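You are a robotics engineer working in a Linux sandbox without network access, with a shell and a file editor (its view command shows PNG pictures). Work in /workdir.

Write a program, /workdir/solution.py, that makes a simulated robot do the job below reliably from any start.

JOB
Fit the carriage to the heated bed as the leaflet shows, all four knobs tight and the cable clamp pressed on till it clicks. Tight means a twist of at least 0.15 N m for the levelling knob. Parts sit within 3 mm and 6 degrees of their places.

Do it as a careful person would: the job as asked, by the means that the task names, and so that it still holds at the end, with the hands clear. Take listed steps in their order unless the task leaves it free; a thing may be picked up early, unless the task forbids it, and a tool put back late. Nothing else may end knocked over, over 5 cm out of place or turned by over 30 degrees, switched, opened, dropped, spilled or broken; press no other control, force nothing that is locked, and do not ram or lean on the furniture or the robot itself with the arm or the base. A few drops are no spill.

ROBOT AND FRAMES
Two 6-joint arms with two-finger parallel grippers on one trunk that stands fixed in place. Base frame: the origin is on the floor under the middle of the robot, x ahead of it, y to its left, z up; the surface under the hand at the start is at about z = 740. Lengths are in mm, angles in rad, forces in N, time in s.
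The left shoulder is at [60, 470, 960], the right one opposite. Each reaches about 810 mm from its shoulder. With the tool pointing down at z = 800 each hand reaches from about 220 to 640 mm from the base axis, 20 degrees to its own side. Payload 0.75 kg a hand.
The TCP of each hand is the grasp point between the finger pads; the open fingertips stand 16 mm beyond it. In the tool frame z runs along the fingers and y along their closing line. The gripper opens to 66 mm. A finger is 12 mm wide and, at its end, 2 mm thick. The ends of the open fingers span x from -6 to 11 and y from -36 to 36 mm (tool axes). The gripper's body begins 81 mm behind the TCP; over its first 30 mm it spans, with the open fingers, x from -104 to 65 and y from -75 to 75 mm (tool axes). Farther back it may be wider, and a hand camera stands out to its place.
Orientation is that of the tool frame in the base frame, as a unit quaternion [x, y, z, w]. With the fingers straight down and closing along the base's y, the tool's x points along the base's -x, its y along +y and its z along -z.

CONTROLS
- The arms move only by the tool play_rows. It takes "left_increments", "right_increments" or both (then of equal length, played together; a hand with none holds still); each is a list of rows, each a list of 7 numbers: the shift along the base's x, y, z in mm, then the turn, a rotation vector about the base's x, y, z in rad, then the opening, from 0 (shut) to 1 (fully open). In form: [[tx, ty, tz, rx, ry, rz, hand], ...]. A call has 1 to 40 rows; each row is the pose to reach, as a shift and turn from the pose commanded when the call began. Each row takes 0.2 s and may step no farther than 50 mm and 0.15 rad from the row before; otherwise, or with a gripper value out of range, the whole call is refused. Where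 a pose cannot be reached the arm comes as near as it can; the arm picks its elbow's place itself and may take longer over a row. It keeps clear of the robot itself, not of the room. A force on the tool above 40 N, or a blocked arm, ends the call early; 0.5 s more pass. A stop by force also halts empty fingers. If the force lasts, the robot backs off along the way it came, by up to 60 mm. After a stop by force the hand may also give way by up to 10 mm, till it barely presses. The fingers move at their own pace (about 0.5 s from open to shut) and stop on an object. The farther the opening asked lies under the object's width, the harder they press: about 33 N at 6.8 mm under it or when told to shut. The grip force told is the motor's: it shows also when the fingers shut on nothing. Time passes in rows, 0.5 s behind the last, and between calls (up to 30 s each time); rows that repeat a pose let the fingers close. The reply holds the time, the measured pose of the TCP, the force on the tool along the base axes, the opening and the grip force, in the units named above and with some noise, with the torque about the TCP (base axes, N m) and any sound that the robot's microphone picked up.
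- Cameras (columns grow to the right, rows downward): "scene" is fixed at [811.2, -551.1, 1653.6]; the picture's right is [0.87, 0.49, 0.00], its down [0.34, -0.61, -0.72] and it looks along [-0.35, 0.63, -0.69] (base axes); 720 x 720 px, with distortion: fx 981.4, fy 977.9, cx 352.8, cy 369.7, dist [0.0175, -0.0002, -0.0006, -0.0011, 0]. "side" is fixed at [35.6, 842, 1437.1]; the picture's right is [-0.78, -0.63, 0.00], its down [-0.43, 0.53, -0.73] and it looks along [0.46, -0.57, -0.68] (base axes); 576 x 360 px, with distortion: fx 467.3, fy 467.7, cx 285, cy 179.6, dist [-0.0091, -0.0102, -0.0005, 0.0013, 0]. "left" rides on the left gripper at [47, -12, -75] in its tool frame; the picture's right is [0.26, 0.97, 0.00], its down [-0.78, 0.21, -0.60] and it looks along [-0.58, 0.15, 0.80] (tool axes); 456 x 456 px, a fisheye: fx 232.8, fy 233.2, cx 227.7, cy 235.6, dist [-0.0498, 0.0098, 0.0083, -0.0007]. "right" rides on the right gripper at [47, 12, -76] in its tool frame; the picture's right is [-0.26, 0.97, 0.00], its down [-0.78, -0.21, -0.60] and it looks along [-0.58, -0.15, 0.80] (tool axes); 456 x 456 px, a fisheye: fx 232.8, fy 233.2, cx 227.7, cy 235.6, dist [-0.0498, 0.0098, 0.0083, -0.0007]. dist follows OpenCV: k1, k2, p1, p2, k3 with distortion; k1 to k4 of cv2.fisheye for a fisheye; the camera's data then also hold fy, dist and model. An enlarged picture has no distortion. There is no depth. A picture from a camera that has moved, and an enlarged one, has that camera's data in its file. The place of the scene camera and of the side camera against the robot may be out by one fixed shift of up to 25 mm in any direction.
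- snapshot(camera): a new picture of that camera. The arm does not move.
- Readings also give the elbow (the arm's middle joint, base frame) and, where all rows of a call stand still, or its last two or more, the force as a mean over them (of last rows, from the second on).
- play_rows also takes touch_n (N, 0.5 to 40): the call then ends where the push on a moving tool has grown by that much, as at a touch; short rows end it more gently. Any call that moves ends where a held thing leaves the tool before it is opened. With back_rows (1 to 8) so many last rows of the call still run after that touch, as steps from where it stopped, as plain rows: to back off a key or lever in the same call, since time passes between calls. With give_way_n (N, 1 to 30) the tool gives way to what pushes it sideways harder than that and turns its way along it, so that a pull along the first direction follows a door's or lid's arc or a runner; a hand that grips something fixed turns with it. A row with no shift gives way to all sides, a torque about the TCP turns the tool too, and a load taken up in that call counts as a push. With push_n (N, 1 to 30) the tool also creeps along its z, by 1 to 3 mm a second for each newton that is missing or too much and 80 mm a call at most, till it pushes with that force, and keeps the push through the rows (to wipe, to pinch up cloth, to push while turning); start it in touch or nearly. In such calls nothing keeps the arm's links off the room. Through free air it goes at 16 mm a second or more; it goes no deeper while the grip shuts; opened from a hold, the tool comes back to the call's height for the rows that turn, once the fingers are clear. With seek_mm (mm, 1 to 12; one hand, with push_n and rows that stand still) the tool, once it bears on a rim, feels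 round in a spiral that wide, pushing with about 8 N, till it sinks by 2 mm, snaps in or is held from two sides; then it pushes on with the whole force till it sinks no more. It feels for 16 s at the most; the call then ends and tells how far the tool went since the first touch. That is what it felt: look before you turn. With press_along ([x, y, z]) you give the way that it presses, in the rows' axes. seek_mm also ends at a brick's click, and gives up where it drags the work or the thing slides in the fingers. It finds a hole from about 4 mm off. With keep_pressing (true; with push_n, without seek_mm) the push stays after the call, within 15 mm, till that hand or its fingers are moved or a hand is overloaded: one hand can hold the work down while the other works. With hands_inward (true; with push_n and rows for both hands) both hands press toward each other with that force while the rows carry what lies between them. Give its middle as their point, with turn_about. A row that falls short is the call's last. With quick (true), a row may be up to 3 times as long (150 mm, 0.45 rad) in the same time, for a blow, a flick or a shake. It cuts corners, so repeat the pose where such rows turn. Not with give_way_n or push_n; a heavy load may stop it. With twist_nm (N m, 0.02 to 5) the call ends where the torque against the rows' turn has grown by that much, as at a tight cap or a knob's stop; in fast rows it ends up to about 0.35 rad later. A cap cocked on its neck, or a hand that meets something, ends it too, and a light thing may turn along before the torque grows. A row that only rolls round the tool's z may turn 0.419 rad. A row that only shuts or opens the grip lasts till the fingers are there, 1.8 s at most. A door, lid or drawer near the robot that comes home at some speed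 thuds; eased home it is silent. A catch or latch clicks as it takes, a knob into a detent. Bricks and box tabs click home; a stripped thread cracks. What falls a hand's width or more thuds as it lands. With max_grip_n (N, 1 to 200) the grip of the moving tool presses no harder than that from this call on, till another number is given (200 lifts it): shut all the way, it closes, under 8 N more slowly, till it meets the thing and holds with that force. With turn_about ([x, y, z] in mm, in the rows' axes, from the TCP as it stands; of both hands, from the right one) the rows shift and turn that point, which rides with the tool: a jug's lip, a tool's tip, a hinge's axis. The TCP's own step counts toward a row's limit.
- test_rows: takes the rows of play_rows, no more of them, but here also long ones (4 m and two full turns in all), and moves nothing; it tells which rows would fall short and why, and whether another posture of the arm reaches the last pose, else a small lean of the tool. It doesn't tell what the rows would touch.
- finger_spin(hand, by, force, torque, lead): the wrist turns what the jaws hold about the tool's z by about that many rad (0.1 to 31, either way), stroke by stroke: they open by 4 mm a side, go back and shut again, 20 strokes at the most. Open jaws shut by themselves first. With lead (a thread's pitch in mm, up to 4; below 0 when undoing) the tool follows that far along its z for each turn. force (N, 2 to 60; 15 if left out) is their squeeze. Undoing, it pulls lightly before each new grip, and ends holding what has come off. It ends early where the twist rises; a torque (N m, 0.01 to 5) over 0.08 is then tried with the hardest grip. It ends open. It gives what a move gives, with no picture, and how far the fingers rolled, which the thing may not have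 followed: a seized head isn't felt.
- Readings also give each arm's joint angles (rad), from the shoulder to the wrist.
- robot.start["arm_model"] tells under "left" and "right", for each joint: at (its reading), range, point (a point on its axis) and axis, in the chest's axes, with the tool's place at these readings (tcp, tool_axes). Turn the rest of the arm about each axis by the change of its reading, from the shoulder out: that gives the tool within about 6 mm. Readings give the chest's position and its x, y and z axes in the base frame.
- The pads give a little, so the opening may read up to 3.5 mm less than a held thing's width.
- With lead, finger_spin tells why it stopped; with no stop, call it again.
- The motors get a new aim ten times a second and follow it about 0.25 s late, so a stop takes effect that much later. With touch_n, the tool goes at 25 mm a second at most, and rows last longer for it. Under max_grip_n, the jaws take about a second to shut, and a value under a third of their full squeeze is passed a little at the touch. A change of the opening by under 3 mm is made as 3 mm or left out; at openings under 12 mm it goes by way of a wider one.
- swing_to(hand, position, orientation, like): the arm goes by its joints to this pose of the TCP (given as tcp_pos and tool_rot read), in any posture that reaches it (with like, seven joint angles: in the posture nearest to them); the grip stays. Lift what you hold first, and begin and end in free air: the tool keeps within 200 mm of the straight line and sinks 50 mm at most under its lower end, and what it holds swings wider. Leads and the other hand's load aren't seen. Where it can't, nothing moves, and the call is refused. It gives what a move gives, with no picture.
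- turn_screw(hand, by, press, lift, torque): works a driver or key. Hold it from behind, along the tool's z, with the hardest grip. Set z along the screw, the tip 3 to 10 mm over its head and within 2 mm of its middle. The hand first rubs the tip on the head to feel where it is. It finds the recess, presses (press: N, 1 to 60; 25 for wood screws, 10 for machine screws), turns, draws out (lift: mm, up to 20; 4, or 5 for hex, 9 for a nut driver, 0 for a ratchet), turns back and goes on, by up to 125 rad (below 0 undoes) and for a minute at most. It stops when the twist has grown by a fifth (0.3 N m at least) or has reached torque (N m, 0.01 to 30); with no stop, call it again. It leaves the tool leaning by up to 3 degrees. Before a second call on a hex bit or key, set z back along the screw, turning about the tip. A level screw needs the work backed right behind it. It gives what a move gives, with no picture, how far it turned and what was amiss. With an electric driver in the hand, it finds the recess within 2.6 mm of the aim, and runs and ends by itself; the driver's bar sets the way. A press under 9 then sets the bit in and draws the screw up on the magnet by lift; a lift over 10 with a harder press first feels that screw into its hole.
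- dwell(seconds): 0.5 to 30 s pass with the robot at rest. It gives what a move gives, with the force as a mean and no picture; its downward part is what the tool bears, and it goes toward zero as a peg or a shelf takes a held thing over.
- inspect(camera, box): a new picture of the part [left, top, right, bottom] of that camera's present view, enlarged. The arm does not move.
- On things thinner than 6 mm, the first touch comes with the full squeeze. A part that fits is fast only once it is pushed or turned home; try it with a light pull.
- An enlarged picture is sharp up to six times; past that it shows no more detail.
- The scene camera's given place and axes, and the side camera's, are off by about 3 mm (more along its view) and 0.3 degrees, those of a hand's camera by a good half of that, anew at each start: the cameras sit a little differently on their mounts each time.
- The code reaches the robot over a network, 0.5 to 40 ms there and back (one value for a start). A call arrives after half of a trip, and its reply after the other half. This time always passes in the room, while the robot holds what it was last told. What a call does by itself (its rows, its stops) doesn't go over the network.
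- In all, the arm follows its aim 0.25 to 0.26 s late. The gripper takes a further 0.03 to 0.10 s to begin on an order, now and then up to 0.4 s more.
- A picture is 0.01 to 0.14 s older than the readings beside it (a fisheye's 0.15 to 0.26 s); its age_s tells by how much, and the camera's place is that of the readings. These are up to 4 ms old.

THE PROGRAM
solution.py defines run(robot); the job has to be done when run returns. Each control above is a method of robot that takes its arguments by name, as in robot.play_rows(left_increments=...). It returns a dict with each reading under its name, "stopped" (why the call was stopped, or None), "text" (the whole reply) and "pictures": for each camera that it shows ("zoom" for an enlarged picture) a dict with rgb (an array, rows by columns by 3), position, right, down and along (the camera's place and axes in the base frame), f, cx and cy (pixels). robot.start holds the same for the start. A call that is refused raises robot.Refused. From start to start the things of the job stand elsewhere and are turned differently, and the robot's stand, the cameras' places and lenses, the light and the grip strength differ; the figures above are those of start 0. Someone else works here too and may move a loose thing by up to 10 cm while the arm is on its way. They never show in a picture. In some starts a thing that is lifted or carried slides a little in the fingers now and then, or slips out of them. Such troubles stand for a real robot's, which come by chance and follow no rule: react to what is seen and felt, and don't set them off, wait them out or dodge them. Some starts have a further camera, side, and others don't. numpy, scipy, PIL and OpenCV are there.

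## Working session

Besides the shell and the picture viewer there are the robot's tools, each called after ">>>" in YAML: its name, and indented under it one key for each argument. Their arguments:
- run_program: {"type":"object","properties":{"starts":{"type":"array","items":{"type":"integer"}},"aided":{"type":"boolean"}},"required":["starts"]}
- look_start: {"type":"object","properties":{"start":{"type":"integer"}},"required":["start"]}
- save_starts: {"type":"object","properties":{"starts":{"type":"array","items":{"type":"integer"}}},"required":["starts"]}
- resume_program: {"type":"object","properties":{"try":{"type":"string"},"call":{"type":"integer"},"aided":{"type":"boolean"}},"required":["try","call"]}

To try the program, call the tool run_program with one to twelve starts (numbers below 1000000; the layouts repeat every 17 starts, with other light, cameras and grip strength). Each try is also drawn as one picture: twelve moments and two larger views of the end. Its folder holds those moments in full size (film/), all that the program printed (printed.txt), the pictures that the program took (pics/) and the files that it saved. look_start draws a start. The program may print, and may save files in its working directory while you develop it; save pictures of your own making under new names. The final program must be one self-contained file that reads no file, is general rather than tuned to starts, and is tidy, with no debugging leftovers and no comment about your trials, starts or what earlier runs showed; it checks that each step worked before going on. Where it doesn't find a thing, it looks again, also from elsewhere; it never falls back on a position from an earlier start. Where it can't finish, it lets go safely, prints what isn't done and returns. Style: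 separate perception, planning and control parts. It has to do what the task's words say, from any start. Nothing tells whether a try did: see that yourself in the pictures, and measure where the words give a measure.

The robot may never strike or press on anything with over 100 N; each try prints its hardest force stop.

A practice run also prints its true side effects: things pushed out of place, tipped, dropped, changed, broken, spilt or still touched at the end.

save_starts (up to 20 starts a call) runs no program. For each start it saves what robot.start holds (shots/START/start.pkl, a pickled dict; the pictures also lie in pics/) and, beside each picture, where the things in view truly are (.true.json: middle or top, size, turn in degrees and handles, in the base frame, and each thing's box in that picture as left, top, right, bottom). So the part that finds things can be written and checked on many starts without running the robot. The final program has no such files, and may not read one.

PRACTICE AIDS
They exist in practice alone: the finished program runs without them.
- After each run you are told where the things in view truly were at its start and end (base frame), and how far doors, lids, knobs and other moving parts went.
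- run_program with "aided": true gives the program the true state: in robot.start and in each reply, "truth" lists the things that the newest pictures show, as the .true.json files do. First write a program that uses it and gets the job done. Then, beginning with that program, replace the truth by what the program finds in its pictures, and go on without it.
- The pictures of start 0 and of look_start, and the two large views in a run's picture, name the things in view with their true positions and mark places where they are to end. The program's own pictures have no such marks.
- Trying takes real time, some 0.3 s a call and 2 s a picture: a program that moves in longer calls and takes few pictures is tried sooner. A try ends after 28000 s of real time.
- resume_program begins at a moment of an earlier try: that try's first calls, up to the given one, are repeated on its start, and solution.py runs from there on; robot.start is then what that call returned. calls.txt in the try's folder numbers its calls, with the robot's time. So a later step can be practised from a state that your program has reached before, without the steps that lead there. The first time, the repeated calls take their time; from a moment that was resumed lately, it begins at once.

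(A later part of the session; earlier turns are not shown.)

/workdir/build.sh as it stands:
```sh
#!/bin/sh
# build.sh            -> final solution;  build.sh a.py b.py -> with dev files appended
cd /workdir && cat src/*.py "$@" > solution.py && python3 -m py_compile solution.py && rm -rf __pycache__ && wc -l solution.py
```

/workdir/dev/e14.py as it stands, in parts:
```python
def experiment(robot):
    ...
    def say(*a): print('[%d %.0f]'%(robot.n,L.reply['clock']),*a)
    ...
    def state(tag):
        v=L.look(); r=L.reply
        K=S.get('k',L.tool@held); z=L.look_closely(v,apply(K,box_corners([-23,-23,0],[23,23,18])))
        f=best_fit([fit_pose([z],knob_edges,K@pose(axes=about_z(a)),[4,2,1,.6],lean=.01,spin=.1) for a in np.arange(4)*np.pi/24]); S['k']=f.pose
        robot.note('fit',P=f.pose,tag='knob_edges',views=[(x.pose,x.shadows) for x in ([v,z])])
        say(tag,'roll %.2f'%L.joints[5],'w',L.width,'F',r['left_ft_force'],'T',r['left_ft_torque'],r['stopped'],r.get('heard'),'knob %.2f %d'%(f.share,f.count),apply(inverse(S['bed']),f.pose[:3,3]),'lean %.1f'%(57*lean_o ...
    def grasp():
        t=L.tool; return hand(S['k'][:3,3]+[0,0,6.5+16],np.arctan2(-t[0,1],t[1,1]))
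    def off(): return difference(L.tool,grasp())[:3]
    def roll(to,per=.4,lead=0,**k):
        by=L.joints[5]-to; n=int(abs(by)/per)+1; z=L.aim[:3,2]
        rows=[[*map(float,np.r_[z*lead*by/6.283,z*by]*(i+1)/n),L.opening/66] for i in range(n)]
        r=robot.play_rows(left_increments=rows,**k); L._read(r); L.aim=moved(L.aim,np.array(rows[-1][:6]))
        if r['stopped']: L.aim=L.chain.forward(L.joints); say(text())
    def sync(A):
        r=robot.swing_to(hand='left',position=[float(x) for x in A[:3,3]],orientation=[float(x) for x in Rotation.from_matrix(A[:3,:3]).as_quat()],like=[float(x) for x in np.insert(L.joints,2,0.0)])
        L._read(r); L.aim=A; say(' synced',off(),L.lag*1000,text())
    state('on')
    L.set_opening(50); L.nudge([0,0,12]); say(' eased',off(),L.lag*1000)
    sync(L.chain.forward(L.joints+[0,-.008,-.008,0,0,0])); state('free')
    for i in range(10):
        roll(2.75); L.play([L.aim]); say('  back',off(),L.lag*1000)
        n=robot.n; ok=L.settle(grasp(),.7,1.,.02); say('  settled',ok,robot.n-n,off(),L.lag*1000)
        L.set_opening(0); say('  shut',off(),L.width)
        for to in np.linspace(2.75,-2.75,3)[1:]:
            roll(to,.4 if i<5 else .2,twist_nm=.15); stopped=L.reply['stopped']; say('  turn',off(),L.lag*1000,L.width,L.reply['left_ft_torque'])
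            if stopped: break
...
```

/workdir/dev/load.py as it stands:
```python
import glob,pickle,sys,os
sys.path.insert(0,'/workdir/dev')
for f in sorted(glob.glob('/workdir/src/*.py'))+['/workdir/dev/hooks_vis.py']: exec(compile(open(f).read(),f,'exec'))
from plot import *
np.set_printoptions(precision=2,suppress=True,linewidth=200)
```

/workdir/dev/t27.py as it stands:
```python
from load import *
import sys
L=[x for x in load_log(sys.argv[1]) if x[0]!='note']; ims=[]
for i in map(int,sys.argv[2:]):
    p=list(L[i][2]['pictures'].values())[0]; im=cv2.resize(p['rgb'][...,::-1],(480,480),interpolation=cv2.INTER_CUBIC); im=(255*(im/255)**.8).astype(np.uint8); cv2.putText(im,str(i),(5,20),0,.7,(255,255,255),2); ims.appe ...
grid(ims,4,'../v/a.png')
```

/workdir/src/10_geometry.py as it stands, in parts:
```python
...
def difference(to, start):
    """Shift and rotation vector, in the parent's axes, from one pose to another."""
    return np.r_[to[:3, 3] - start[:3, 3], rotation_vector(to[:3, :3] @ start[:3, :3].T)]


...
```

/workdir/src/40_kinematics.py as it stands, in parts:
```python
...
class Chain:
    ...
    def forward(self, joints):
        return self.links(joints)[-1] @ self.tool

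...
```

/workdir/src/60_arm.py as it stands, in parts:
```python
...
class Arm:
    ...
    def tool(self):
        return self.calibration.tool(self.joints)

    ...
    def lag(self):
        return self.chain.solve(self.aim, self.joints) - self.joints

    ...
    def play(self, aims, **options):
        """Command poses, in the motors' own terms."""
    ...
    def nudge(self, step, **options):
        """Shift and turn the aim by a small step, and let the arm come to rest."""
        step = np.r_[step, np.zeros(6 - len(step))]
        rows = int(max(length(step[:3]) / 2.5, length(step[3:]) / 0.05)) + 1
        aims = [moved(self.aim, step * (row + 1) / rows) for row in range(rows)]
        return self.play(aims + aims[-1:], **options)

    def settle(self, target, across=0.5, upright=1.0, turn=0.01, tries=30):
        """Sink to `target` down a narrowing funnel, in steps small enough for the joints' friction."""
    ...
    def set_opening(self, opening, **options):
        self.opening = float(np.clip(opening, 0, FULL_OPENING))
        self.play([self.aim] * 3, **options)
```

```bash
cd /workdir && sed -n '/--- live/,$p' runs/020_start50/trace.txt | cut -c1-230 | sed 's/None None//; s/  */ /g' | head -90
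```

```text
--- live ---
 d 4.6 lat [-0.53 1.57] [-0.42 -0.36 0.26] lag 9.6 [-10.6, 8.9, 16.6] 
[801 861] on roll -0.41 w 35.4 F [-10.6, 8.9, 16.6] T [0.19, 0.48, 0.01] knob 0.89 142 [74.42 73.41 31.46] lean 0.1 ([521.0, 211.0, 777.0], -132.0, 0) ([472.0, 290.0, 758.0], -97.0, 0)
[803 870] eased [-2.65 -0.34 -6.91] [ 2.62 1.22 -10.16 -4.02 -6.92 7.04]
[804 871] synced [-2.48 -0.47 -6.79] [-0.05 -7.44 -8.67 -0.02 1.66 -0.01] left_ft_force: [-3.9, 1.5, 4.2] | left_ft_torque: [0.21, 0.24, -0.02] | left_grip_width: 50.2 | left_grasp_force: 0.1
[806 871] free roll -0.41 w 50.2 F [-3.9, 1.5, 4.2] T [0.21, 0.24, -0.02] knob 0.88 176 [74.46 73.66 31.31] lean 0.3 ([521.0, 211.0, 777.0], -132.0, 0) ([472.0, 290.0, 758.0], -97.0, 0)
[808 874] back [-3.07 -0.64 -7.02] [ 0.14 -9.47 -6.08 -2.65 -1.75 2.62]
[835 901] settled True 27 [ 0.34 -0.06 0.74] [ -1.2 -10.89 0.48 -0.33 -5.05 -3.44]
[836 902] shut [ 0.84 -0.37 0.59] 35.4
[837 904] turn [-0.05 0.66 0.25] [ -1.56 -9.2 -4.58 3.17 -1.72 -12.11] 35.4 [0.35, 0.25, 0.01]
[838 906] turn [1.02 0.16 0.2 ] [ -0.65 -9.91 -3.46 0.88 2.95 -12.84] 35.4 [0.31, -0.26, -0.01]
[841 908] turned roll -2.75 w 50.4 F [3.3, -0.7, 0.2] T [-0.05, 0.15, 0.04] knob 0.89 189 [75.58 73.96 31.09] lean 0.3 ([522.0, 211.0, 776.0], -86.0, 0) ([472.0, 290.0, 758.0], -97.0, 0)
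[843 912] back [-0.52 1.14 -0.93] [ -1.74 -13.49 -1.36 -0.34 -3.16 5.74]
[849 918] settled True 6 [0.45 0.43 0.07] [ 2.45 -11.64 -1.33 -0.35 -4.86 4.92]
[850 919] shut [0.45 0.44 0.07] 36.2
[851 921] turn [-0.11 1.14 -0.3 ] [ 1.26 -11.84 -2.23 5.07 -7.39 -15.99] 36.2 [0.14, -0.26, 0.03]
[852 923] turn [ 1.22 0.82 -0.63] [ 1.59 -12.8 -1.62 6.05 -0.97 -14.78] 36.2 [-0.01, -0.34, 0.04]
[855 925] turned roll -2.75 w 50.2 F [3.4, -1.9, 0.0] T [0.03, 0.23, -0.01] knob 0.90 191 [75.87 74.14 30.12] lean 0.2 ([522.0, 211.0, 775.0], -41.0, 0) ([472.0, 289.0, 758.0], -97.0, 0)
[857 929] back [ 0.11 -0.58 0.21] [ 0.6 -13.05 -1.56 -1.78 -1.04 6.9 ]
[857 929] settled True 0 [ 0.11 -0.58 0.21] [ 0.6 -13.05 -1.56 -1.78 -1.04 6.9 ]
[858 930] shut [ 0.2 -0.39 0.13] 35.4
[859 933] turn [-0.83 0.75 -0.32] [ -0.5 -12.39 -4.75 5.36 -3.76 -9.6 ] 35.4 [0.42, 0.18, 0.1]
[860 935] turn [ 0.09 0.12 -0.92] [ 0.07 -14.24 -3.34 3.12 1.05 -8.04] 35.4 [-0.03, -0.37, 0.01]
[863 937] turned roll -2.75 w 50.2 F [4.1, -1.0, -0.2] T [0.0, 0.22, 0.06] knob 0.88 186 [77.13 72.82 29.69] lean 0.3 ([520.0, 210.0, 775.0], 5.0, 0) ([471.0, 289.0, 758.0], -97.0, 0)
[865 941] back [ 0.66 0.66 -0.81] [ -0.39 -14.88 -3.25 -0.54 -1.21 2.41]
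[872 948] settled True 7 [-0.49 0.28 -1.04] [ 2.65 -16.75 -13.99 -1.13 5.95 2.36]
[873 949] shut [-0.44 0.51 -1.02] 36.2
[874 951] turn [-0.4 -0.15 0.15] [ -0.57 -17.68 -7.84 6.48 -1.74 -16.79] 36.2 [0.09, -0.11, 0.09]
[875 953] turn [ 0.71 -1.07 0.6 ] [ 0.05 -19.06 -3.48 3.22 -0.44 -7.38] 36.2 [0.17, -0.29, -0.03]
[878 955] turned roll -2.76 w 50.2 F [4.3, -1.2, 0.1] T [-0.02, 0.14, 0.04] knob 0.89 189 [79.33 73.29 28.5 ] lean 0.3 ([520.0, 207.0, 774.0], 49.0, 0) ([471.0, 286.0, 758.0], -97.0, 0)
[880 959] back [-0.12 0.76 1.86] [ -0.19 -19. -3.36 0.3 -2.51 4.75]
[889 967] settled True 9 [ 0.08 0.2 -0.1 ] [ 2.24 -17.1 6.46 0.31 -9.48 3.92]
[890 969] shut [ 0.1 0.24 -0.63] 35.4
[891 971] turn [-0.63 1.23 -1.13] [ 1.54 -16.39 1.37 5.42 -7.44 -13.44] 35.4 [0.3, 0.17, 0.05]
[892 973] turn [ 0.46 0.36 -1.67] [ 1.17 -17.02 0.59 5.3 1.19 -12.51] 35.4 [0.31, 0.23, 0.06]
[895 975] turned roll -2.75 w 50.2 F [4.6, -2.4, -1.0] T [0.0, 0.2, 0.0] knob 0.87 184 [80.03 72.93 28.41] lean 0.3 ([520.0, 207.0, 773.0], 94.0, 0) ([471.0, 286.0, 758.0], -97.0, 0)
[897 979] back [-1.1 0.73 -2.88] [ 0.73 -17.02 -4.13 -0.11 0.71 7.11]
[900 982] settled True 3 [-0.44 0.21 -0.44] [ 0.86 -16.38 -11.79 -0.64 5.6 7.17]
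[901 983] shut [0.05 0.49 0.93] 36.2
[902 987] turn [0.35 0.63 0.62] [ 0.95 -16.95 -6.77 3.17 0.52 -13.22] 36.2 [0.32, 0.28, 0.05]
[903 991] turn [0.42 0.02 0.13] [ 0.74 -19.17 -4.23 1.07 0.09 -8.95] 36.2 [0.02, -0.38, 0.1]
[906 993] turned roll -2.76 w 50.2 F [4.2, -2.4, -0.3] T [-0.08, 0.2, 0.04] knob 0.88 187 [81.09 72.78 27.45] lean 0.2 ([520.0, 206.0, 773.0], 139.0, 0) ([470.0, 285.0, 758.0], -97.0, 0)
[908 997] back [0.35 0.46 1. ] [ -0.85 -19.34 -4.22 1.97 0.05 2.73]
[908 997] settled True 0 [0.35 0.46 1. ] [ -0.85 -19.34 -4.22 1.97 0.05 2.73]
[909 999] shut [0.15 0.74 0.97] 35.4
[910 1002] turn [0.25 1.15 0.59] [ -0.42 -19.08 -6.19 3.72 0.88 -9.38] 35.4 [0.32, 0.22, 0.07]
[911 1005] turn [0.31 0.88 0.44] [ -0.56 -20.13 -4.7 3.01 0.3 -9.91] 35.4 [0.54, 0.3, 0.0]
[914 1008] turned roll -2.75 w 50.2 F [3.8, -3.2, 0.3] T [-0.03, 0.17, 0.01] knob 0.88 187 [81.25 72.5 26.84] lean 0.3 ([519.0, 206.0, 772.0], -175.0, 0) ([470.0, 285.0, 758.0], -98.0, 0)
[916 1012] back [1.15 0.04 1.29] [ -1.21 -20.39 -3.31 1.78 3.02 0.58]
[918 1014] settled True 2 [-0.11 0.54 0.06] [ -0.36 -23.37 -1.99 1.7 1.34 1.59]
[919 1015] shut [-0.72 0.63 0.33] 36.2
[920 1020] turn [-1. 0.83 -0.26] [ -1.88 -23.56 -2.76 5.2 -1.87 -8.37] 36.2 [0.46, 0.14, 0.12]
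[921 1024] turn [-1.01 0.84 -0.73] [ -2.01 -23.03 -5.57 5.61 2.12 -11.2 ] 36.2 [0.61, 0.17, -0.02]
[924 1026] turned roll -2.75 w 50.2 F [5.6, -2.4, -0.1] T [0.0, 0.27, 0.0] knob 0.90 190 [81.77 71.21 25.89] lean 0.2 ([518.0, 205.0, 771.0], -130.0, 0) ([470.0, 285.0, 758.0], -98.0, 0)
[926 1030] back [0.01 0.91 0.39] [ -1.59 -23.09 -4.79 2.17 0.18 -2.54]
[929 1033] settled True 3 [0.24 0.61 0.6 ] [ 0.41 -21.84 -6.45 2.15 1.31 -3.24]
[930 1034] shut [0.32 0.61 0.5 ] 35.4
[931 1039] turn [0.33 0.91 0.21] [ -0.21 -20.78 -9.91 5.66 5.68 -8.43] 35.2 [0.47, 0.14, 0.07]
[932 1042] turn [0.42 0.88 0.86] [ -0.38 -21.69 -5.84 6.27 0.33 -11.03] 35.2 [0.58, 0.14, 0.01]
[935 1044] turned roll -2.75 w 50.2 F [4.9, -3.2, -0.5] T [-0.02, 0.22, 0.0] knob 0.90 191 [81.98 71.04 25.3 ] lean 0.3 ([518.0, 205.0, 770.0], -84.0, 0) ([469.0, 285.0, 758.0], -98.0, 0)
[937 1048] back [-0.46 0.35 1.3 ] [ -1.06 -21.8 -6.18 1.97 -2.03 8.28]
[943 1054] settled True 6 [-0.17 0.33 -0.58] [ -0.04 -22.85 2.37 2.18 -3.84 4.71]
[944 1055] shut [-0.24 0.22 -0.54] 36.3
[945 1059] turn [-0.49 0.55 -0.98] [ -0.4 -21.98 -0.78 3.48 -1.41 -9.43] 36.3 [0.15, -0.51, 0.03]
[946 1062] turn [-0.35 0.37 -1.12] [ -0.52 -23.05 0.77 3.34 -1.98 -6.75] 36.3 [0.44, -0.34, 0.0]
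[949 1063] turned roll -2.76 w 50.2 F [8.5, -5.4, 0.0] T [0.2, 0.19, -0.05] knob 0.91 192 [82.36 70.22 24.58] lean 0.3 ([517.0, 204.0, 770.0], -39.0, 0) ([469.0, 284.0, 758.0], -98.0, 0)
[951 1063] stop roll -2.76 w 50.2 F [8.5, -5.4, 0.0] T [0.2, 0.19, -0.05] knob 0.91 193 [82.35 70.12 24.36] lean 0.2 ([517.0, 204.0, 770.0], -39.0, 0) ([469.0, 284.0, 758.0], -98.0, 0)
[953 1065] [ 0.25 -22.6 -0.44 -0.35 -3.53 -1.12]
[955 1065] more roll -2.80 w 50.2 F [-5.1, 2.7, 0.3] T [-0.16, -0.2, 0.08] knob 0.91 193 [82.57 70.37 24.57] lean 0.2 ([517.0, 204.0, 770.0], -39.0, 0) ([469.0, 284.0, 758.0], -98.0, 0)
[957 1067] [ 0.07 -22.12 -6.1 -0.77 4.75 0.54]
[959 1067] more roll -2.84 w 50.2 F [9.5, -4.8, 0.5] T [0.22, 0.18, -0.08] knob 0.92 194 [82.54 70.28 24.7 ] lean 0.3 ([517.0, 204.0, 770.0], -39.0, 0) ([469.0, 284.0, 758.0], -98.0, 0)
[961 1069] [ -0.05 -22.24 -6.22 1.66 4.55 -6.05]
[963 1069] more roll -2.87 w 50.2 F [2.5, -2.0, -0.7] T [-0.06, 0.1, 0.06] knob 0.90 190 [82.68 70.29 24.45] lean 0.3 ([517.0, 204.0, 770.0], -39.0, 0) ([469.0, 284.0, 758.0], -98.0, 0)
[965 1071] [ 0.42 -22.93 -1.86 0.07 -4.65 -0.99]
[967 1071] more roll -2.92 w 50.2 F [-11.9, 6.6, -0.4] T [-0.11, -0.28, 0.03] knob 0.90 190 [82.73 70.48 24.56] lean 0.3 ([517.0, 204.0, 770.0], -39.0, 0) ([469.0, 284.0, 758.0], -98.0, 0)
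[969 1073] [ 0.12 -22.35 -2.76 -0.19 1.16 -2.13]
[971 1073] more roll -2.96 w 50.2 F [4.3, -3.0, 0.4] T [0.06, 0.25, 0.08] knob 0.90 191 [82.7 70.33 24.65] lean 0.3 ([517.0, 204.0, 770.0], -39.0, 0) ([469.0, 284.0, 758.0], -98.0, 0)
[973 1075] [ -0.08 -22.46 -4.06 1.67 -2.23 -6.23]
[975 1075] more roll -2.99 w 50.2 F [-6.9, 4.6, -0.5] T [-0.13, -0.21, 0.06] knob 0.90 190 [82.53 70.23 24.5 ] lean 0.3 ([517.0, 204.0, 770.0], -39.0, 0) ([469.0, 284.0, 758.0], -98.0, 0)
[977 1077] [ -0.02 -22.33 -4.74 0.06 1.02 -7.21]
[979 1077] more roll -3.03 w 50.2 F [1.7, -1.8, -0.1] T [0.11, -0.04, -0.01] knob 0.87 185 [82.88 70.28 24.61] lean 0.3 ([517.0, 204.0, 770.0], -39.0, 0) ([469.0, 284.0, 758.0], -98.0, 0)
[981 1079] [ -2.99 -21.98 -5.19 3.32 2.26 -21.55]
[983 1079] more roll -3.06 w 50.2 F [4.5, -2.2, 1.2] T [0.03, 0.27, 0.07] knob 0.87 185 [82.88 70.45 24.67] lean 0.3 ([517.0, 204.0, 770.0], -39.0, 0) ([469.0, 284.0, 758.0], -98.0, 0)
[987 1084] end roll -3.06 w 50.2 F [1.2, -1.1, -9.0] T [-0.22, -0.23, 0.04] knob 0.85 180 [82.89 70.51 24.54] lean 0.4 ([517.0, 204.0, 770.0], -39.0, 0) ([469.0, 284.0, 758.0], -98.0, 0)
```

```bash
cd /workdir && grep -n "finger_spin" runs/015_start33/calls.txt | head -3 | cut -c1-150; grep -n -B3 -A4 "before spin" runs/015_start33/trace.txt | head -14 | cut -c1-260
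```

```text
702:702 798.5 s finger_spin
704:704 800.6 s finger_spin
706:706 802.6 s finger_spin
456-    d 0.8 lat [-0.87  0.19] [ 0.44  1.51 -0.27] lag -1.7 [9.9, -5.3, -1.2] 
457-    d 0.9 lat [-0.79  0.1 ] [ 0.43  1.49 -0.27] lag -1.9 [8.7, -4.4, 0.8] 
458-    d 1.0 lat [-0.41  0.49] [0.53 1.41 0.12] lag -2.0 [6.8, -3.9, -1.1] 
459:[701 775] before spin [ 0.49  0.82  1.19  0.03  1.16 -0.44]
460-[702 798] spin [-0.46 -0.93  2.6   0.2   2.29 58.78] left_ft_force: [-3.4, 1.6, 1.7] | left_mean force: [-3.32, 1.89, 1.57] | left_ft_torque: [-0.06, -0.21, 0.01] | left_grip_width: 0.0 | left_grasp_force: 5.3 | fingers rolled: 2.269 | strokes: 2 | stopped
461-[703 798] ([550.0, 209.0, 758.0], 100.0, 90) ([471.0, 294.0, 758.0], -97.0, 0)
462:[703 798] before spin [ 0.48  0.81  1.21  0.02  1.13 -1.46]
463-[704 801] spin [-0.43 -0.92  2.7   0.25  2.28 58.75] left_ft_force: [-2.1, 3.3, 2.4] | left_mean force: [-2.87, 1.89, 2.03] | left_ft_torque: [-0.04, -0.23, 0.0] | left_grip_width: 0.0 | left_grasp_force: 4.7 | fingers rolled: 0.0 | strokes: 0 | stopped: t
464-[705 801] ([550.0, 209.0, 758.0], 100.0, 90) ([471.0, 294.0, 758.0], -97.0, 0)
465:[705 801] before spin [ 0.48  0.81  1.21  0.02  1.13 -1.46]
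466-[706 803] spin [-0.46 -0.91  2.79  0.25  2.27 58.75] left_ft_force: [-1.4, 0.9, 2.3] | left_mean force: [-2.46, 1.61, 2.14] | left_ft_torque: [-0.07, -0.19, 0.0] | left_grip_width: 0.0 | left_grasp_force: 5.2 | fingers rolled: 0.0 | strokes: 0 | stopped: t
467-[707 803] ([550.0, 209.0, 758.0], 100.0, 90) ([471.0, 294.0, 758.0], -97.0, 0)
468:[707 803] before spin [ 0.48  0.81  1.21  0.02  1.13 -1.46]
469-[708 805] spin [-0.49 -1.02  2.76  0.29  2.22 58.81] left_ft_force: [-2.2, 1.4, 2.4] | left_mean force: [-2.26, 1.05, 2.37] | left_ft_torque: [0.01, -0.17, -0.01] | left_grip_width: 0.0 | left_grasp_force: 5.4 | fingers rolled: 0.0 | strokes: 0 | stopped: 
```

```bash
cd /workdir && python3 - <<'E'
s=open('dev/e14.py').read()
head=s[:s.index("    state('on')\n")]
tail='''    L.nudge([0,0,12]); S['k']=L.tool@held; sync(L.chain.forward(L.joints+[0,-.008,-.008,0,0,0]))
    for i in range(30):
        e=difference(T@held,L.tool@held); print('    d %.1f'%e[2],e[:2],'lag %.1f'%(L.tool[2,3]-L.aim[2,3]),L.lag*1000)
        if e[2]>8 or L.tool[2,3]-L.aim[2,3]>10: break
        L.nudge(np.r_[.25*e[:2],-1.3])
    S.pop('k'); state('on')
    L.set_opening(50); state('free')
    for i in range(10):
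        roll(2.75); L.play([L.aim])
        n=robot.n; ok=L.settle(grasp(),.9,1.2,.03); say('  settled',ok,robot.n-n,off(),L.lag*1000)
        L.set_opening(0)
        for to in np.linspace(2.75,-2.75,3 if i<6 else 9)[1:]:
            roll(to,.4 if i<6 else .1,twist_nm=.15); stopped=L.reply['stopped']; say('  turn',off(),'%.2f %.1f'%(L.joints[5],L.lag[5]*1000),L.width,L.reply['left_ft_torque'][2])
            if stopped: break
        if stopped: break
        L.set_opening(50); state('turned')
    state('stop')
    for i in range(10):
        roll(L.joints[5]-.1); L.play([L.aim]*3); say(L.lag[5]*1000); state('more')
    L.set_opening(50); L.nudge([0,0,30]); state('end')
REPLAY=('015_start33',701)
'''
open('dev/e15.py','w').write(head+tail)
E
./build.sh dev/hooks_rec.py dev/x_common.py dev/e15.py
```

```text
1009 solution.py
```

>>> resume_program:
  try: "015_start33"
  call: 701
  aided: true

```text
start 33: the program ran to its end; ended at 1048 s after 244 calls; force stops 0; side effects: none; picture: runs/021_start33/film.png
truly, at the start (base frame, mm): heated bed middle [472.0, 296.0, 758.0], turned -98.0 degrees; bed carriage middle [481.0, 538.0, 752.0], turned -83.0 degrees; silicone spacer middle [314.0, 170.0, 749.0], turned -112.0 degrees; silicone spacer middle [354.0, 66.0, 749.0], turned -120.0 degrees; silicone spacer middle [440.0, -43.0, 749.0], turned -109.0 degrees; silicone spacer middle [300.0, -11.0, 749.0], turned -120.0 degrees; cable clamp middle [478.0, 55.0, 747.0], turned -87.0 degrees; levelling knob middle [421.0, 110.0, 747.0], turned -86.0 degrees; levelling knob middle [410.0, 23.0, 747.0], turned -109.0 degrees; levelling knob middle [541.0, 113.0, 747.0], turned -98.0 degrees; levelling knob middle [604.0, 112.0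, 747.0], turned -102.0 degrees; terminal block middle [370.0, -280.0, 750.0], turned -90.0 degrees; leaflet middle [796.0, 363.0, 873.0], turned -82.0 degrees; plug-in relay middle [370.0, -335.0, 751.0], turned -90.0 degrees; plug-in relay middle [370.0, -390.0, 751.0], turned -90.0 degrees
truly, at the end (base frame, mm): heated bed middle [451.0, 283.0, 758.0], turned -109.0 degrees; bed carriage middle [438.0, 286.0, 773.0], turned -109.0 degrees; silicone spacer middle [484.0, 195.0, 752.0], turned -174.0 degrees; silicone spacer middle [394.0, 379.0, 752.0], turned 49.0 degrees; silicone spacer middle [348.0, 242.0, 752.0], turned 139.0 degrees; silicone spacer middle [531.0, 331.0, 752.0], turned -86.0 degrees; cable clamp middle [513.0, 262.0, 750.0], turned -109.0 degrees; levelling knob middle [548.0, 214.0, 747.0], turned 4.0 degrees; levelling knob middle [410.0, 23.0, 747.0], turned -109.0 degrees; levelling knob middle [541.0, 113.0, 747.0], turned -98.0 degrees; levelling knob middle [604.0, 112.0, 747.0], turned -102.0 degrees; leaflet middle [796.0, 363.0, 873.0], turned -82.0 degrees; plug-in relay middle [370.0, -390.0, 751.0], turned -90.0 degrees; plug-in relay middle [370.0, -335.0, 751.0], turned -90.0 degrees; terminal block middle [370.0, -280.0, 750.0], turned -90.0 degrees; controller casing middle [490.0, -530.0, 769.0], turned -90.0 degrees
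calls 945 real 179 s files True
```

```bash
cd /workdir && sed -n '/--- live/,$p' runs/021_start33/trace.txt | sed 's/None None//; s/  */ /g; s/F \[[^]]*\]//' | cut -c1-200 | head -110
```

```text
--- live ---
[703 783] synced [-0.01 -1.12 -1.28] [-0.58 -7.35 -7.44 1.7 0.26 -0.26] left_ft_force: [-2.3, 1.7, 3.2] | left_ft_torque: [0.03, 0.3, 0.06] | left_grip_width: 35.5 | left_grasp_force: 32.8
 d 1.3 [ 3.13 -1.73] lag -3.8 [-0.58 -7.35 -7.44 1.7 0.26 -0.26]
 d 2.2 [ 2.53 -1.53] lag -3.4 [-0.38 -7.17 -6.37 1.76 -2.78 -0.2 ]
 d 3.1 [ 2.21 -1.23] lag -3.0 [-0.49 -5.86 -7.49 1.68 -3.55 -0.17]
 d 3.2 [ 1.29 -1. ] lag -1.8 [-0.1 -3.29 -7.97 1.86 -3.61 -0.1 ]
 d 3.1 [ 0.92 -0.77] lag -0.4 [ 0.57 -0.51 -8.5 0.29 -4.99 1.82]
 d 3.0 [-0.32 -0.04] lag 1.0 [ 0.7 0.05 -4.31 -0.05 -6.86 1.91]
 d 2.9 [-0.51 0.04] lag 2.3 [ 0.69 1.87 -2.96 0.32 -9.28 1.86]
 d 3.0 [-0.7 0.14] lag 3.6 [ 0.79 3.41 -1.52 0.36 -11.37 1.86]
 d 3.3 [-1.52 0.7 ] lag 4.6 [ 0.69 4.73 -0.35 0.35 -9.1 1.83]
 d 3.4 [-2.02 0.96] lag 5.8 [ 0.73 5.42 2.79 0.42 -10.26 1.76]
 d 4.1 [-2.57 1.15] lag 6.4 [ 0.92 5.32 5.15 0.53 -8.82 3.67]
 d 4.5 [-2.88 1.33] lag 7.3 [ 1.09 5.51 7.95 0.28 -8.68 3.66]
 d 4.6 [-3.1 1.44] lag 8.5 [ 1.17 4.82 13.87 0.36 -12.81 3.58]
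 d 5.3 [-3.19 1.51] lag 9.1 [ 1.23 4.8 15.99 0.44 -11.92 3.51]
 d 6.4 [-3.68 1.49] lag 9.3 [ 1.68 4.4 17.59 0.69 -8.36 3.5 ]
 d 7.3 [-3.52 1.5 ] lag 9.7 [ 1.79 3.53 20.87 0.55 -9.17 3.17]
 d 8.2 [-3.65 1.56] lag 10.1 [ 1.88 4.88 19.48 0.85 -3.38 3.51]
[721 798] on roll -0.44 w 35.5  T [0.26, 0.32, -0.04] knob 0.20 37 [74.35 77.64 20.62] lean 2.7 ([524.0, 214.0, 774.0], -128.0, 21) ([463.0, 299.0, 758.0], -100.0, 0)
[724 799] free roll -0.44 w 50.4  T [0.17, 0.23, -0.04] knob 0.07 13 [73.01 82.97 14.8 ] lean 2.7 ([548.0, 214.0, 747.0], 4.0, 180) ([463.0, 299.0, 758.0], -100.0, 0)
[732 808] settled True 6 [-0.02 -0.04 -1.11] [ -3.25 -5.77 -10.31 3.96 1.17 -5.44]
[734 812] turn [ 0.47 0.09 -2.07] 0.00 -10.0 0.0 -0.03
[735 814] turn [ 0.79 0.26 -2.17] -2.75 -10.7 0.0 -0.04
[738 816] turned roll -2.75 w 50.4  T [-0.04, -0.29, -0.02] knob 0.04 8 [72.01 87.1 25.43] lean 2.7 ([548.0, 214.0, 747.0], 4.0, 180) ([451.0, 283.0, 758.0], -109.0, 0)
[755 835] settled True 15 [ 0.29 0.07 -0.33] [ 1.97 -53.36 -1.78 -2.33 -3.5 -0.56]
[757 839] turn [ 0.27 -0.06 1.26] 0.01 -11.6 0.0 0.02
[758 840] turn [ 0.84 -0.13 2.34] -2.75 -12.4 0.0 0.02
[761 842] turned roll -2.75 w 50.4  T [-0.22, -0.22, 0.04] knob 0.05 11 [68.98 90.93 39.37] lean 2.7 ([548.0, 214.0, 747.0], 4.0, 180) ([451.0, 283.0, 758.0], -109.0, 0)
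[768 852] settled True 5 [-0.07 -0.34 0.24] [ -2.88 -47.78 -17.9 0.11 7.6 -2.76]
[770 855] turn [ 1.86 -0.84 3.93] 0.01 -11.2 0.0 -0.04
[771 857] turn [ 2.84 -0.35 5.28] -2.75 -10.2 0.0 -0.04
[774 859] turned roll -2.75 w 49.8  T [0.15, 0.25, 0.01] knob 0.10 22 [67.2 94.97 52.41] lean 2.7 ([548.0, 214.0, 747.0], 4.0, 180) ([451.0, 283.0, 758.0], -109.0, 0)
[780 867] settled True 4 [-0.47 0.21 -1.33] [ -1.94 -48.52 -3.79 2.09 -5.05 0.14]
[782 870] turn [ 1.41 -0.78 0.38] 0.01 -11.6 0.0 0.06
[783 872] turn [ 0.69 -0.02 0.79] -2.75 -14.2 0.0 -0.03
[786 874] turned roll -2.75 w 50.0  T [0.07, 0.04, -0.02] knob 0.10 22 [66.28 96.31 56.19] lean 2.7 ([548.0, 214.0, 747.0], 4.0, 180) ([451.0, 283.0, 758.0], -109.0, 0)
[793 883] settled True 5 [-0.15 -0.31 1.1 ] [ -4.76 -39.96 -18.5 1.89 6.76 -3.55]
[795 886] turn [ 2.15 -0.76 5.28] 0.01 -14.1 0.0 0.04
[796 888] turn [ 2.55 -0.04 5.99] -2.75 -15.2 0.0 -0.02
[799 890] turned roll -2.75 w 49.8  T [0.19, 0.26, 0.0] knob 0.10 22 [65.79 97.39 60.07] lean 2.6 ([548.0, 214.0, 747.0], 4.0, 180) ([451.0, 283.0, 758.0], -109.0, 0)
[802 895] settled True 1 [0.6 0.06 0.65] [ -1.17 -41.25 -4.33 0.17 1.17 -1.62]
[804 898] turn [0.97 0.14 1.12] 0.01 -11.4 0.0 0.03
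[805 900] turn [1.05 0.4 1.86] -2.75 -14.0 0.0 -0.01
[808 902] turned roll -2.75 w 50.4  T [0.0, -0.27, -0.02] knob 0.09 20 [65.45 97.4 60.01] lean 2.7 ([548.0, 214.0, 747.0], 4.0, 180) ([451.0, 283.0, 758.0], -109.0, 0)
[817 912] settled True 7 [ 0.31 -0.16 0.21] [ -0.13 -35.51 1.81 2.67 -4.33 0.79]
[819 916] turn [-0.6 -0.26 -1.57] 2.07 -4.9 0.0 -0.02
[820 918] turn [-1.1 0.23 -1.88] 1.38 -10.7 0.0 0.04
[821 920] turn [-1.32 0.07 -1.37] 0.68 -5.1 0.0 -0.01
[822 922] turn [-1.28 -0.06 -0.99] 0.00 -9.6 0.0 0.06
[823 924] turn [-1.27 0.1 -1.35] -0.69 -7.8 0.0 0.0
[824 925] turn [-1.17 0.13 -0.93] -1.38 -5.4 0.0 0.0
[825 927] turn [-0.94 0.13 -0.45] -2.06 -9.0 0.0 -0.03
[826 929] turn [-0.43 0.13 0.24] -2.75 -12.3 0.0 0.06
[829 931] turned roll -2.75 w 49.8  T [0.05, 0.29, 0.0] knob 0.10 21 [65.59 96.58 59.34] lean 2.8 ([548.0, 214.0, 747.0], 4.0, 180) ([451.0, 283.0, 758.0], -109.0, 0)
[850 953] settled True 19 [-0.7 0.32 -0.35] [ 2.52 -11.02 -18.5 1.09 6.7 1.74]
[852 956] turn [ 0.19 -0.81 2.33] 2.07 -4.9 0.0 -0.01
[853 958] turn [ 0.36 -1.03 2.23] 1.38 -5.0 0.0 0.01
[854 960] turn [-0.13 -1.4 1.05] 0.69 -8.3 0.0 0.03
[855 962] turn [-0.26 -1.32 0.76] -0.00 -6.1 0.0 0.0
[856 964] turn [-0.39 -1.48 0.78] -0.69 -5.6 0.0 -0.03
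[857 966] turn [ 0.15 -1.58 1.82] -1.38 -5.3 0.0 -0.04
[858 968] turn [ 0.39 -1.64 1.79] -2.06 -6.9 0.0 -0.03
[859 970] turn [ 0.65 -1.64 1.82] -2.75 -4.9 0.0 0.05
[862 972] turned roll -2.76 w 50.4  T [0.13, 0.24, -0.04] knob 0.09 20 [66.28 97.18 59.76] lean 2.7 ([548.0, 214.0, 747.0], 4.0, 180) ([451.0, 283.0, 758.0], -109.0, 0)
[869 980] settled True 5 [ 0.53 -0.63 1.13] [ -1.36 -12.02 2.98 -1.31 -10.87 0.56]
[871 983] turn [-0.03 0.36 -1.46] 2.07 -8.6 0.0 0.08
[872 985] turn [ 0.69 0.66 -2.19] 1.38 -8.7 0.0 0.04
[873 987] turn [-0.23 0.53 -2.22] 0.68 -5.0 0.0 -0.02
[874 989] turn [ 0.01 0.51 -2.24] 0.00 -6.6 0.0 0.02
[875 991] turn [ 0.09 0.62 -2.24] -0.69 -4.9 0.0 0.03
[876 993] turn [ 0.07 0.65 -2.02] -1.37 -6.2 0.0 0.03
[877 995] turn [ 0.36 0.68 -2.06] -2.06 -6.0 0.0 -0.01
[878 997] turn [ 0.68 0.7 -2.26] -2.75 -7.2 0.0 -0.03
[881 998] turned roll -2.75 w 50.4  T [-0.09, -0.03, 0.02] knob 0.10 22 [65.57 97.16 58.04] lean 2.8 ([548.0, 214.0, 747.0], 4.0, 180) ([451.0, 283.0, 758.0], -109.0, 0)
[887 1006] settled True 4 [-0.56 0.32 -1.04] [ -0.47 -17.48 -19.62 0.9 9.69 2.46]
[889 1010] turn [-0.17 0.35 0.58] 2.07 -7.0 0.0 0.03
[890 1012] turn [0.51 0.34 2.98] 1.37 -6.1 0.0 0.03
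[891 1013] turn [ 0.64 -0.46 3.6 ] 0.69 -9.4 0.0 0.03
[892 1015] turn [ 0.83 -0.14 2.46] -0.00 -7.1 0.0 0.01
[893 1017] turn [0.34 0.18 1.68] -0.69 -6.4 0.0 0.0
[894 1019] turn [ 0.82 -0.11 2.08] -1.37 -9.4 0.0 0.05
[895 1021] turn [0.58 0.05 1.48] -2.07 -2.0 0.0 0.0
[896 1023] turn [ 0.98 -0.26 1.61] -2.75 -6.7 0.0 0.04
[899 1025] turned roll -2.75 w 50.4  T [0.12, 0.16, -0.03] knob 0.09 20 [65.61 97.29 58.65] lean 2.8 ([548.0, 214.0, 747.0], 4.0, 180) ([451.0, 283.0, 758.0], -109.0, 0)
[901 1025] stop roll -2.75 w 50.4  T [0.12, 0.16, -0.03] knob 0.09 20 [65.61 97.33 58.67] lean 2.7 ([548.0, 214.0, 747.0], 4.0, 180) ([451.0, 283.0, 758.0], -109.0, 0)
[903 1027] -9.223711416919134
[905 1027] more roll -2.85 w 50.4  T [-0.08, -0.28, 0.03] knob 0.08 18 [67.2 97.39 58.12] lean 2.5 ([548.0, 214.0, 747.0], 4.0, 180) ([451.0, 283.0, 758.0], -109.0, 0)
[907 1029] -1.024520025008524
[909 1029] more roll -2.96 w 50.4  T [-0.05, -0.29, 0.02] knob 0.11 21 [69.6 98.11 58.48] lean 2.7 ([548.0, 214.0, 747.0], 4.0, 180) ([451.0, 283.0, 758.0], -109.0, 0)
[911 1030] -1.1609567557235856
[913 1030] more roll -3.05 w 50.4  T [-0.2, -0.23, 0.06] knob 0.11 20 [71.63 97.67 57.48] lean 2.5 ([548.0, 214.0, 747.0], 4.0, 180) ([451.0, 283.0, 758.0], -109.0, 0)
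[915 1032] -101.05567815858186
[917 1032] more roll -3.06 w 50.4  T [0.02, 0.17, 0.01] knob 0.10 19 [71.69 97.44 57.13] lean 2.4 ([548.0, 214.0, 747.0], 4.0, 180) ([451.0, 283.0, 758.0], -109.0, 0)
[919 1034] -192.36978419096485
[921 1034] more roll -3.06 w 50.4  T [-0.06, 0.14, 0.09] knob 0.12 22 [72.9 97.25 57.03] lean 2.3 ([548.0, 214.0, 747.0], 4.0, 180) ([451.0, 283.0, 758.0], -109.0, 0)
[923 1036] -292.4559302429812
[925 1036] more roll -3.06 w 50.4  T [-0.02, 0.11, -0.01] knob 0.11 21 [73.03 97.33 57.24] lean 2.2 ([548.0, 214.0, 747.0], 4.0, 180) ([451.0, 283.0, 758.0], -109.0, 0)
[927 1038] -392.4930185172446
[929 1038] more roll -3.06 w 50.4  T [0.02, 0.26, 0.04] knob 0.09 17 [73.9 97.17 57.44] lean 2.3 ([548.0, 214.0, 747.0], 4.0, 180) ([451.0, 283.0, 758.0], -109.0, 0)
[931 1040] -492.2685131645008
[933 1040] more roll -3.06 w 50.4  T [-0.06, 0.14, 0.06] knob 0.10 20 [74.76 96.72 56.49] lean 2.3 ([548.0, 214.0, 747.0], 4.0, 180) ([451.0, 283.0, 758.0], -109.0, 0)
[935 1042] -592.4745404030593
[937 1042] more roll -3.06 w 50.4  T [-0.06, 0.13, 0.05] knob 0.11 22 [75.3 96.94 56.87] lean 2.3 ([548.0, 214.0, 747.0], 4.0, 180) ([451.0, 283.0, 758.0], -109.0, 0)
[939 1044] -692.539189292376
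[941 1044] more roll -3.06 w 50.4  T [-0.09, 0.01, 0.04] knob 0.10 20 [76.33 96.22 56.43] lean 2.2 ([548.0, 214.0, 747.0], 4.0, 180) ([451.0, 283.0, 758.0], -109.0, 0)
[945 1048] end roll -3.06 w 50.4  T [-0.18, -0.2, 0.02] knob 0.09 19 [76.56 95.95 59.6 ] lean 2.2 ([548.0, 214.0, 747.0], 4.0, 180) ([451.0, 283.0, 758.0], -109.0, 0)
```

```bash
cd /workdir && ls runs | tail -4 && cp -r src /workdir/dev/src_v1
cd dev && python3 t27.py 020_start50 840 877 948 986; cat plot.py
```

```text
018_start50
019_start50
020_start50
021_start33
import numpy as np, cv2
COL=[(200,0,0),(0,140,0),(0,0,220),(0,160,200),(160,0,160),(90,90,90),(200,140,0)]
def plot(series,w=500,h=330,title='',lines=True):
    im=np.full((h,w,3),255,np.uint8)
    X=np.concatenate([np.asarray(s[0],float) for s in series]);Y=np.concatenate([np.asarray(s[1],float) for s in series])
    x0,x1,y0,y1=np.nanmin(X),np.nanmax(X)+1e-9,np.nanmin(Y),np.nanmax(Y)+1e-9
    f=lambda x,y:(int(45+(x-x0)/(x1-x0)*(w-55)),int(h-22-(y-y0)/(y1-y0)*(h-45)))
    for t in np.linspace(0,1,5):
        x=x0+t*(x1-x0);y=y0+t*(y1-y0)
        cv2.line(im,f(x,y0),f(x,y1),(225,)*3);cv2.line(im,f(x0,y),f(x1,y),(225,)*3)
        cv2.putText(im,'%.3g'%x,(f(x,y0)[0]-15,h-6),0,.4,(0,0,0));cv2.putText(im,'%.3g'%y,(1,f(x0,y)[1]+4),0,.4,(0,0,0))
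    for k,(x,y) in enumerate(series):
        P=[f(a,b) for a,b in zip(x,y) if np.isfinite(b)]
        for i,p in enumerate(P):
            cv2.circle(im,p,2,COL[k%7],-1)
            if i and lines: cv2.line(im,P[i-1],p,COL[k%7])
    cv2.putText(im,title,(50,14),0,.5,(0,0,0)); return im
def grid(ims,cols,out):
    h=max(i.shape[0] for i in ims);w=max(i.shape[1] for i in ims)
    G=np.full((h*((len(ims)+cols-1)//cols),w*cols,3),255,np.uint8)
    for k,i in enumerate(ims): G[k//cols*h:k//cols*h+i.shape[0],k%cols*w:k%cols*w+i.shape[1]]=i
    cv2.imwrite(out,G)
```

View /workdir/v/a.png

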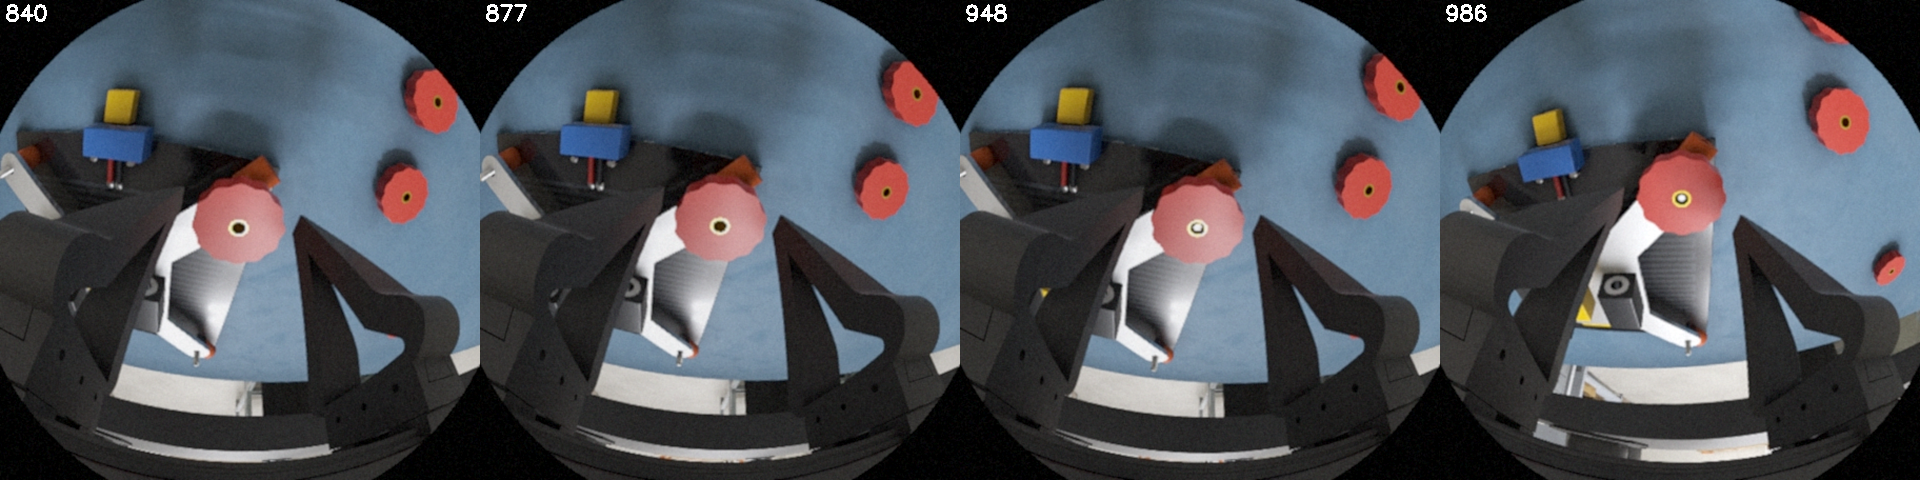

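```bash
cd /workdir && head -13 runs/015_start33/trace.txt | cut -c1-200; grep " bed 0" runs/015_start33/trace.txt | cut -c1-170 | head -24; cat dev/e12.py
```

```text
0 0.90 1041 [-0.15 -0.31  0.05  0.4   0.38 -0.06] miss [ 3.34 -1.27  5.74]
1 0.82 888 [-0.66  0.77  0.   -0.37 -0.04 -0.01] miss [ 3.73 -0.09  4.2 ]
2 0.63 156 [ 5.55 -1.43  0.86  4.78  3.22 -0.72] miss [ 3.31 -0.5   2.02]
3 0.99 912 [-0.68  4.24 -0.21  0.09 -0.2   0.09] miss [-1.33 -2.39  0.66]
4 0.96 727 [-0.94  1.06 -0.21  0.49  0.14 -0.05] miss [ 0.75 -2.27 -0.61]
5 0.71 809 [ 1.36  0.23  0.1  -0.1   0.13 -0.01] miss [-1.6  -1.26  0.6 ]
6 0.91 754 [-0.21 -0.23  0.74  0.16  0.18 -0.02] miss [-0.93  0.05 -2.71]
7 1.00 82 [ 2.18  0.67 -3.03 -0.24 -0.63 -0.11] miss [-0.58  0.3   3.95]
8 1.00 213 [ 1.89  0.27 -0.96 -1.05  0.47  0.08] miss [ 0.04  2.56 -1.82]
9 0.98 259 [-0.07  1.58 -0.19  0.15 -0.15  0.06] miss [ 2.11  1.58 -5.59]
misfit [ 1.04  2.11  3.17 17.41  2.27  0.7   0.57  1.98  2.14  2.84  1.67] errors [  0.12  -1.93  -4.61 -21.99 -37.59 -10.33  -0.75   0.59   1.86   0.9    1.08  -0.02] bed err [12.4   4.53  0.87  0.  
[29 77] pick cable clamp tilt 0.1 1.00 108 [ 2.03 -1.16  1.19  0.02 -0.06  0.85]
[37 87]  at True 7 [-0.13  0.18  0.12 -0.2  -0.3   0.04]
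[45 98]  bed 0.93 497 [-1.13  0.34  0.48  0.27 -0.25  0.03] part 0.89 96 [-0.02 -0.05 -0.11  0.26 -1.06  0.2 ]
[53 104]  bed 0.96 474 [ 0.21  0.02  0.22 -0.17 -0.12 -0.  ] part 0.93 100 [ 0.01 -0.05  0.1   0.67  0.39  0.25]
[105 159]  bed 0.70 485 [ 2.65 -1.18 -0.47 -0.07  0.35 -0.21] part 0.68 71 [-1.13  0.24  1.97  0.45  0.24  0.02]
[114 166]  bed 0.69 422 [-0.03  0.06 -0.01 -0.03  0.01  0.  ] part 0.66 69 [-0.03 -0.03  0.07  0.11  0.1   0.  ]
[170 233]  bed 0.75 577 [-1.34 -0.69 -0.33  0.3   0.46 -0.05] part 0.60 62 [-0.99  0.22  1.83  0.4   0.16 -0.01]
[177 238]  bed 0.72 500 [ 0.03 -0.01  0.02 -0.    0.05 -0.02] part 0.62 64 [-0.06  0.02  0.16 -0.05  0.22 -0.  ]
[180 239]  bed 0.73 502 [-0.04  0.02  0.02 -0.01  0.    0.  ] part 0.60 62 [ 0.02 -0.01 -0.03  0.04 -0.01 -0.  ]
[189 246]  bed 0.73 509 [-0.16 -0.1   0.06 -0.02 -0.01 -0.  ] part 0.61 63 [-0.    0.    0.02 -0.01  0.03  0.  ]
[192 247]  bed 0.74 512 [ 0.05 -0.04  0.06 -0.   -0.01  0.01] part 0.58 60 [ 0.07 -0.03 -0.16  0.14 -0.18 -0.01]
[253 322]  bed 0.84 484 [ 0.13  1.56 -0.19 -0.04 -0.67  0.12] part 0.70 73 [-1.46  0.67  2.57 -0.8   0.79  0.  ]
[264 331]  bed 0.82 438 [-0.21 -0.32  0.31  0.05 -0.01  0.  ] part 0.71 74 [-0.04  0.02  0.12 -0.11  0.08  0.01]
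[333 410]  bed 0.84 424 [ 2.31 -1.56  1.61  0.29  0.03 -0.64] part 0.77 80 [-1.34  0.29  2.17 -0.68 -0.23 -2.66]
[343 418]  bed 0.84 402 [ 0.39 -0.09 -0.39 -0.05 -0.01 -0.03] part 0.77 80 [-0.05  0.02  0.08 -0.7   0.   -2.48]
[346 419]  bed 0.84 403 [-0.16 -0.05  0.05 -0.02  0.01  0.  ] part 0.77 80 [-0.01  0.01  0.02 -0.68  0.01 -2.44]
[349 420]  bed 0.85 404 [ 0.08  0.07 -0.07  0.01 -0.   -0.01] part 0.77 80 [ 0.01 -0.   -0.01 -0.68  0.01 -2.46]
[352 421]  bed 0.84 402 [-0.04  0.01 -0.08  0.02 -0.    0.  ] part 0.77 80 [-0.    0.    0.   -0.7   0.02 -2.46]
[473 562]  bed 0.65 298 [-1.12  2.1  -0.18  0.16  0.15 -0.72] part 0.98 238 [-0.22  0.14 -0.14  0.2  -1.    0.15]
[490 577]  bed 0.81 311 [-0.16  0.14 -0.26 -0.49  0.27  0.06] part 0.98 237 [-0.05 -0.11 -0.03  0.19 -0.18  0.02]
[499 584]  bed 0.79 309 [-0.06  0.09 -0.24 -0.01 -0.06 -0.02] part 0.98 237 [-0.02  0.    0.01  0.15 -0.03  0.01]
[595 681]  bed 0.45 167 [ 0.96 -0.24 -0.71 -0.36  0.17  0.12] part 0.83 177 [-0.    0.01  0.03  0.04  0.06 -0.06]
[609 693]  bed 0.28 145 [ 0.74 -0.23  0.13 -0.02 -0.13 -0.27] part 0.83 176 [ 0.01  0.02 -0.08 -0.01 -0.01 -0.13]
[631 711]  bed 0.29 136 [-0.37  0.16 -0.53 -0.24  0.19 -0.07] part 0.83 176 [-0.01 -0.   -0.01 -0.    0.01 -0.16]
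[733 845]  bed 0.64 210 [-5.88 -2.5   0.37  0.09  0.03  2.81] part 0.07 15 [-2.8  -0.77 -1.44  0.05  0.4   0.79]
[746 857]  bed 0.74 278 [ 0.32 -0.59  0.33  0.6  -0.06 -0.14] part 0.12 26 [-8.55 -0.93 13.73 -0.1  -0.52 -0.76]
def experiment(robot):
    L=Arm(robot,'left'); out=[]; rng=np.random.default_rng(int(abs(robot.start['left_tcp_pos'][0])*10))
    Robot=Arm(robot,'right')
    def go(T,v,gain,rot,mode,hold):
        E=[]; last=None
        for i in range(45):
            e=difference(T,L.tool); E.append(np.r_[e,L.reply['left_ft_force'],L.tool[2,3]-L.aim[2,3]])
            if e[2]>2: break
            step=np.r_[gain*e[:2],-v,rot*e[3:]]
            if mode=='wrist':
                q=L.chain.solve(L.aim,L.joints); _,J=L.chain.slopes(q)
                dq=np.linalg.solve(J,np.r_[0,0,-v,0,0,rot*e[5]]); dq[2]=0
                rest=step[:3]-J[:3]@dq; dq[[0,1,4]]+=np.linalg.solve(J[:3][:,[0,1,4]],rest)
                A=L.chain.forward(q+dq)
            else: A=moved(L.aim,step)
            L.play([A]*hold)
        return np.array(E)
    V={'A1':(1,.5,0,'',2),'A1h1':(1,.5,0,'',1),'A.5':(.5,.4,0,'',1),'A1.6':(1.6,.5,0,'',1),'R1':(1,.5,.3,'',1),'W1':(1,.5,0,'wrist',1),'lo':(1,.25,0,'',1)}
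    for rep in range(3):
      for P in ([560,215,830],[400,375,830],[400,215,830],[550,375,830]):
        for name,a in V.items():
            T=hand(np.array(P)+rng.uniform(-10,10,3),rng.uniform(-1.5,1.5))
            L.move(shifted(T,[0,0,35])); L.move(shifted(T,[0,0,12]),60)
            out.append((name,P,go(T,*a)))
    pickle.dump(out,open('out.pkl','wb'))
```

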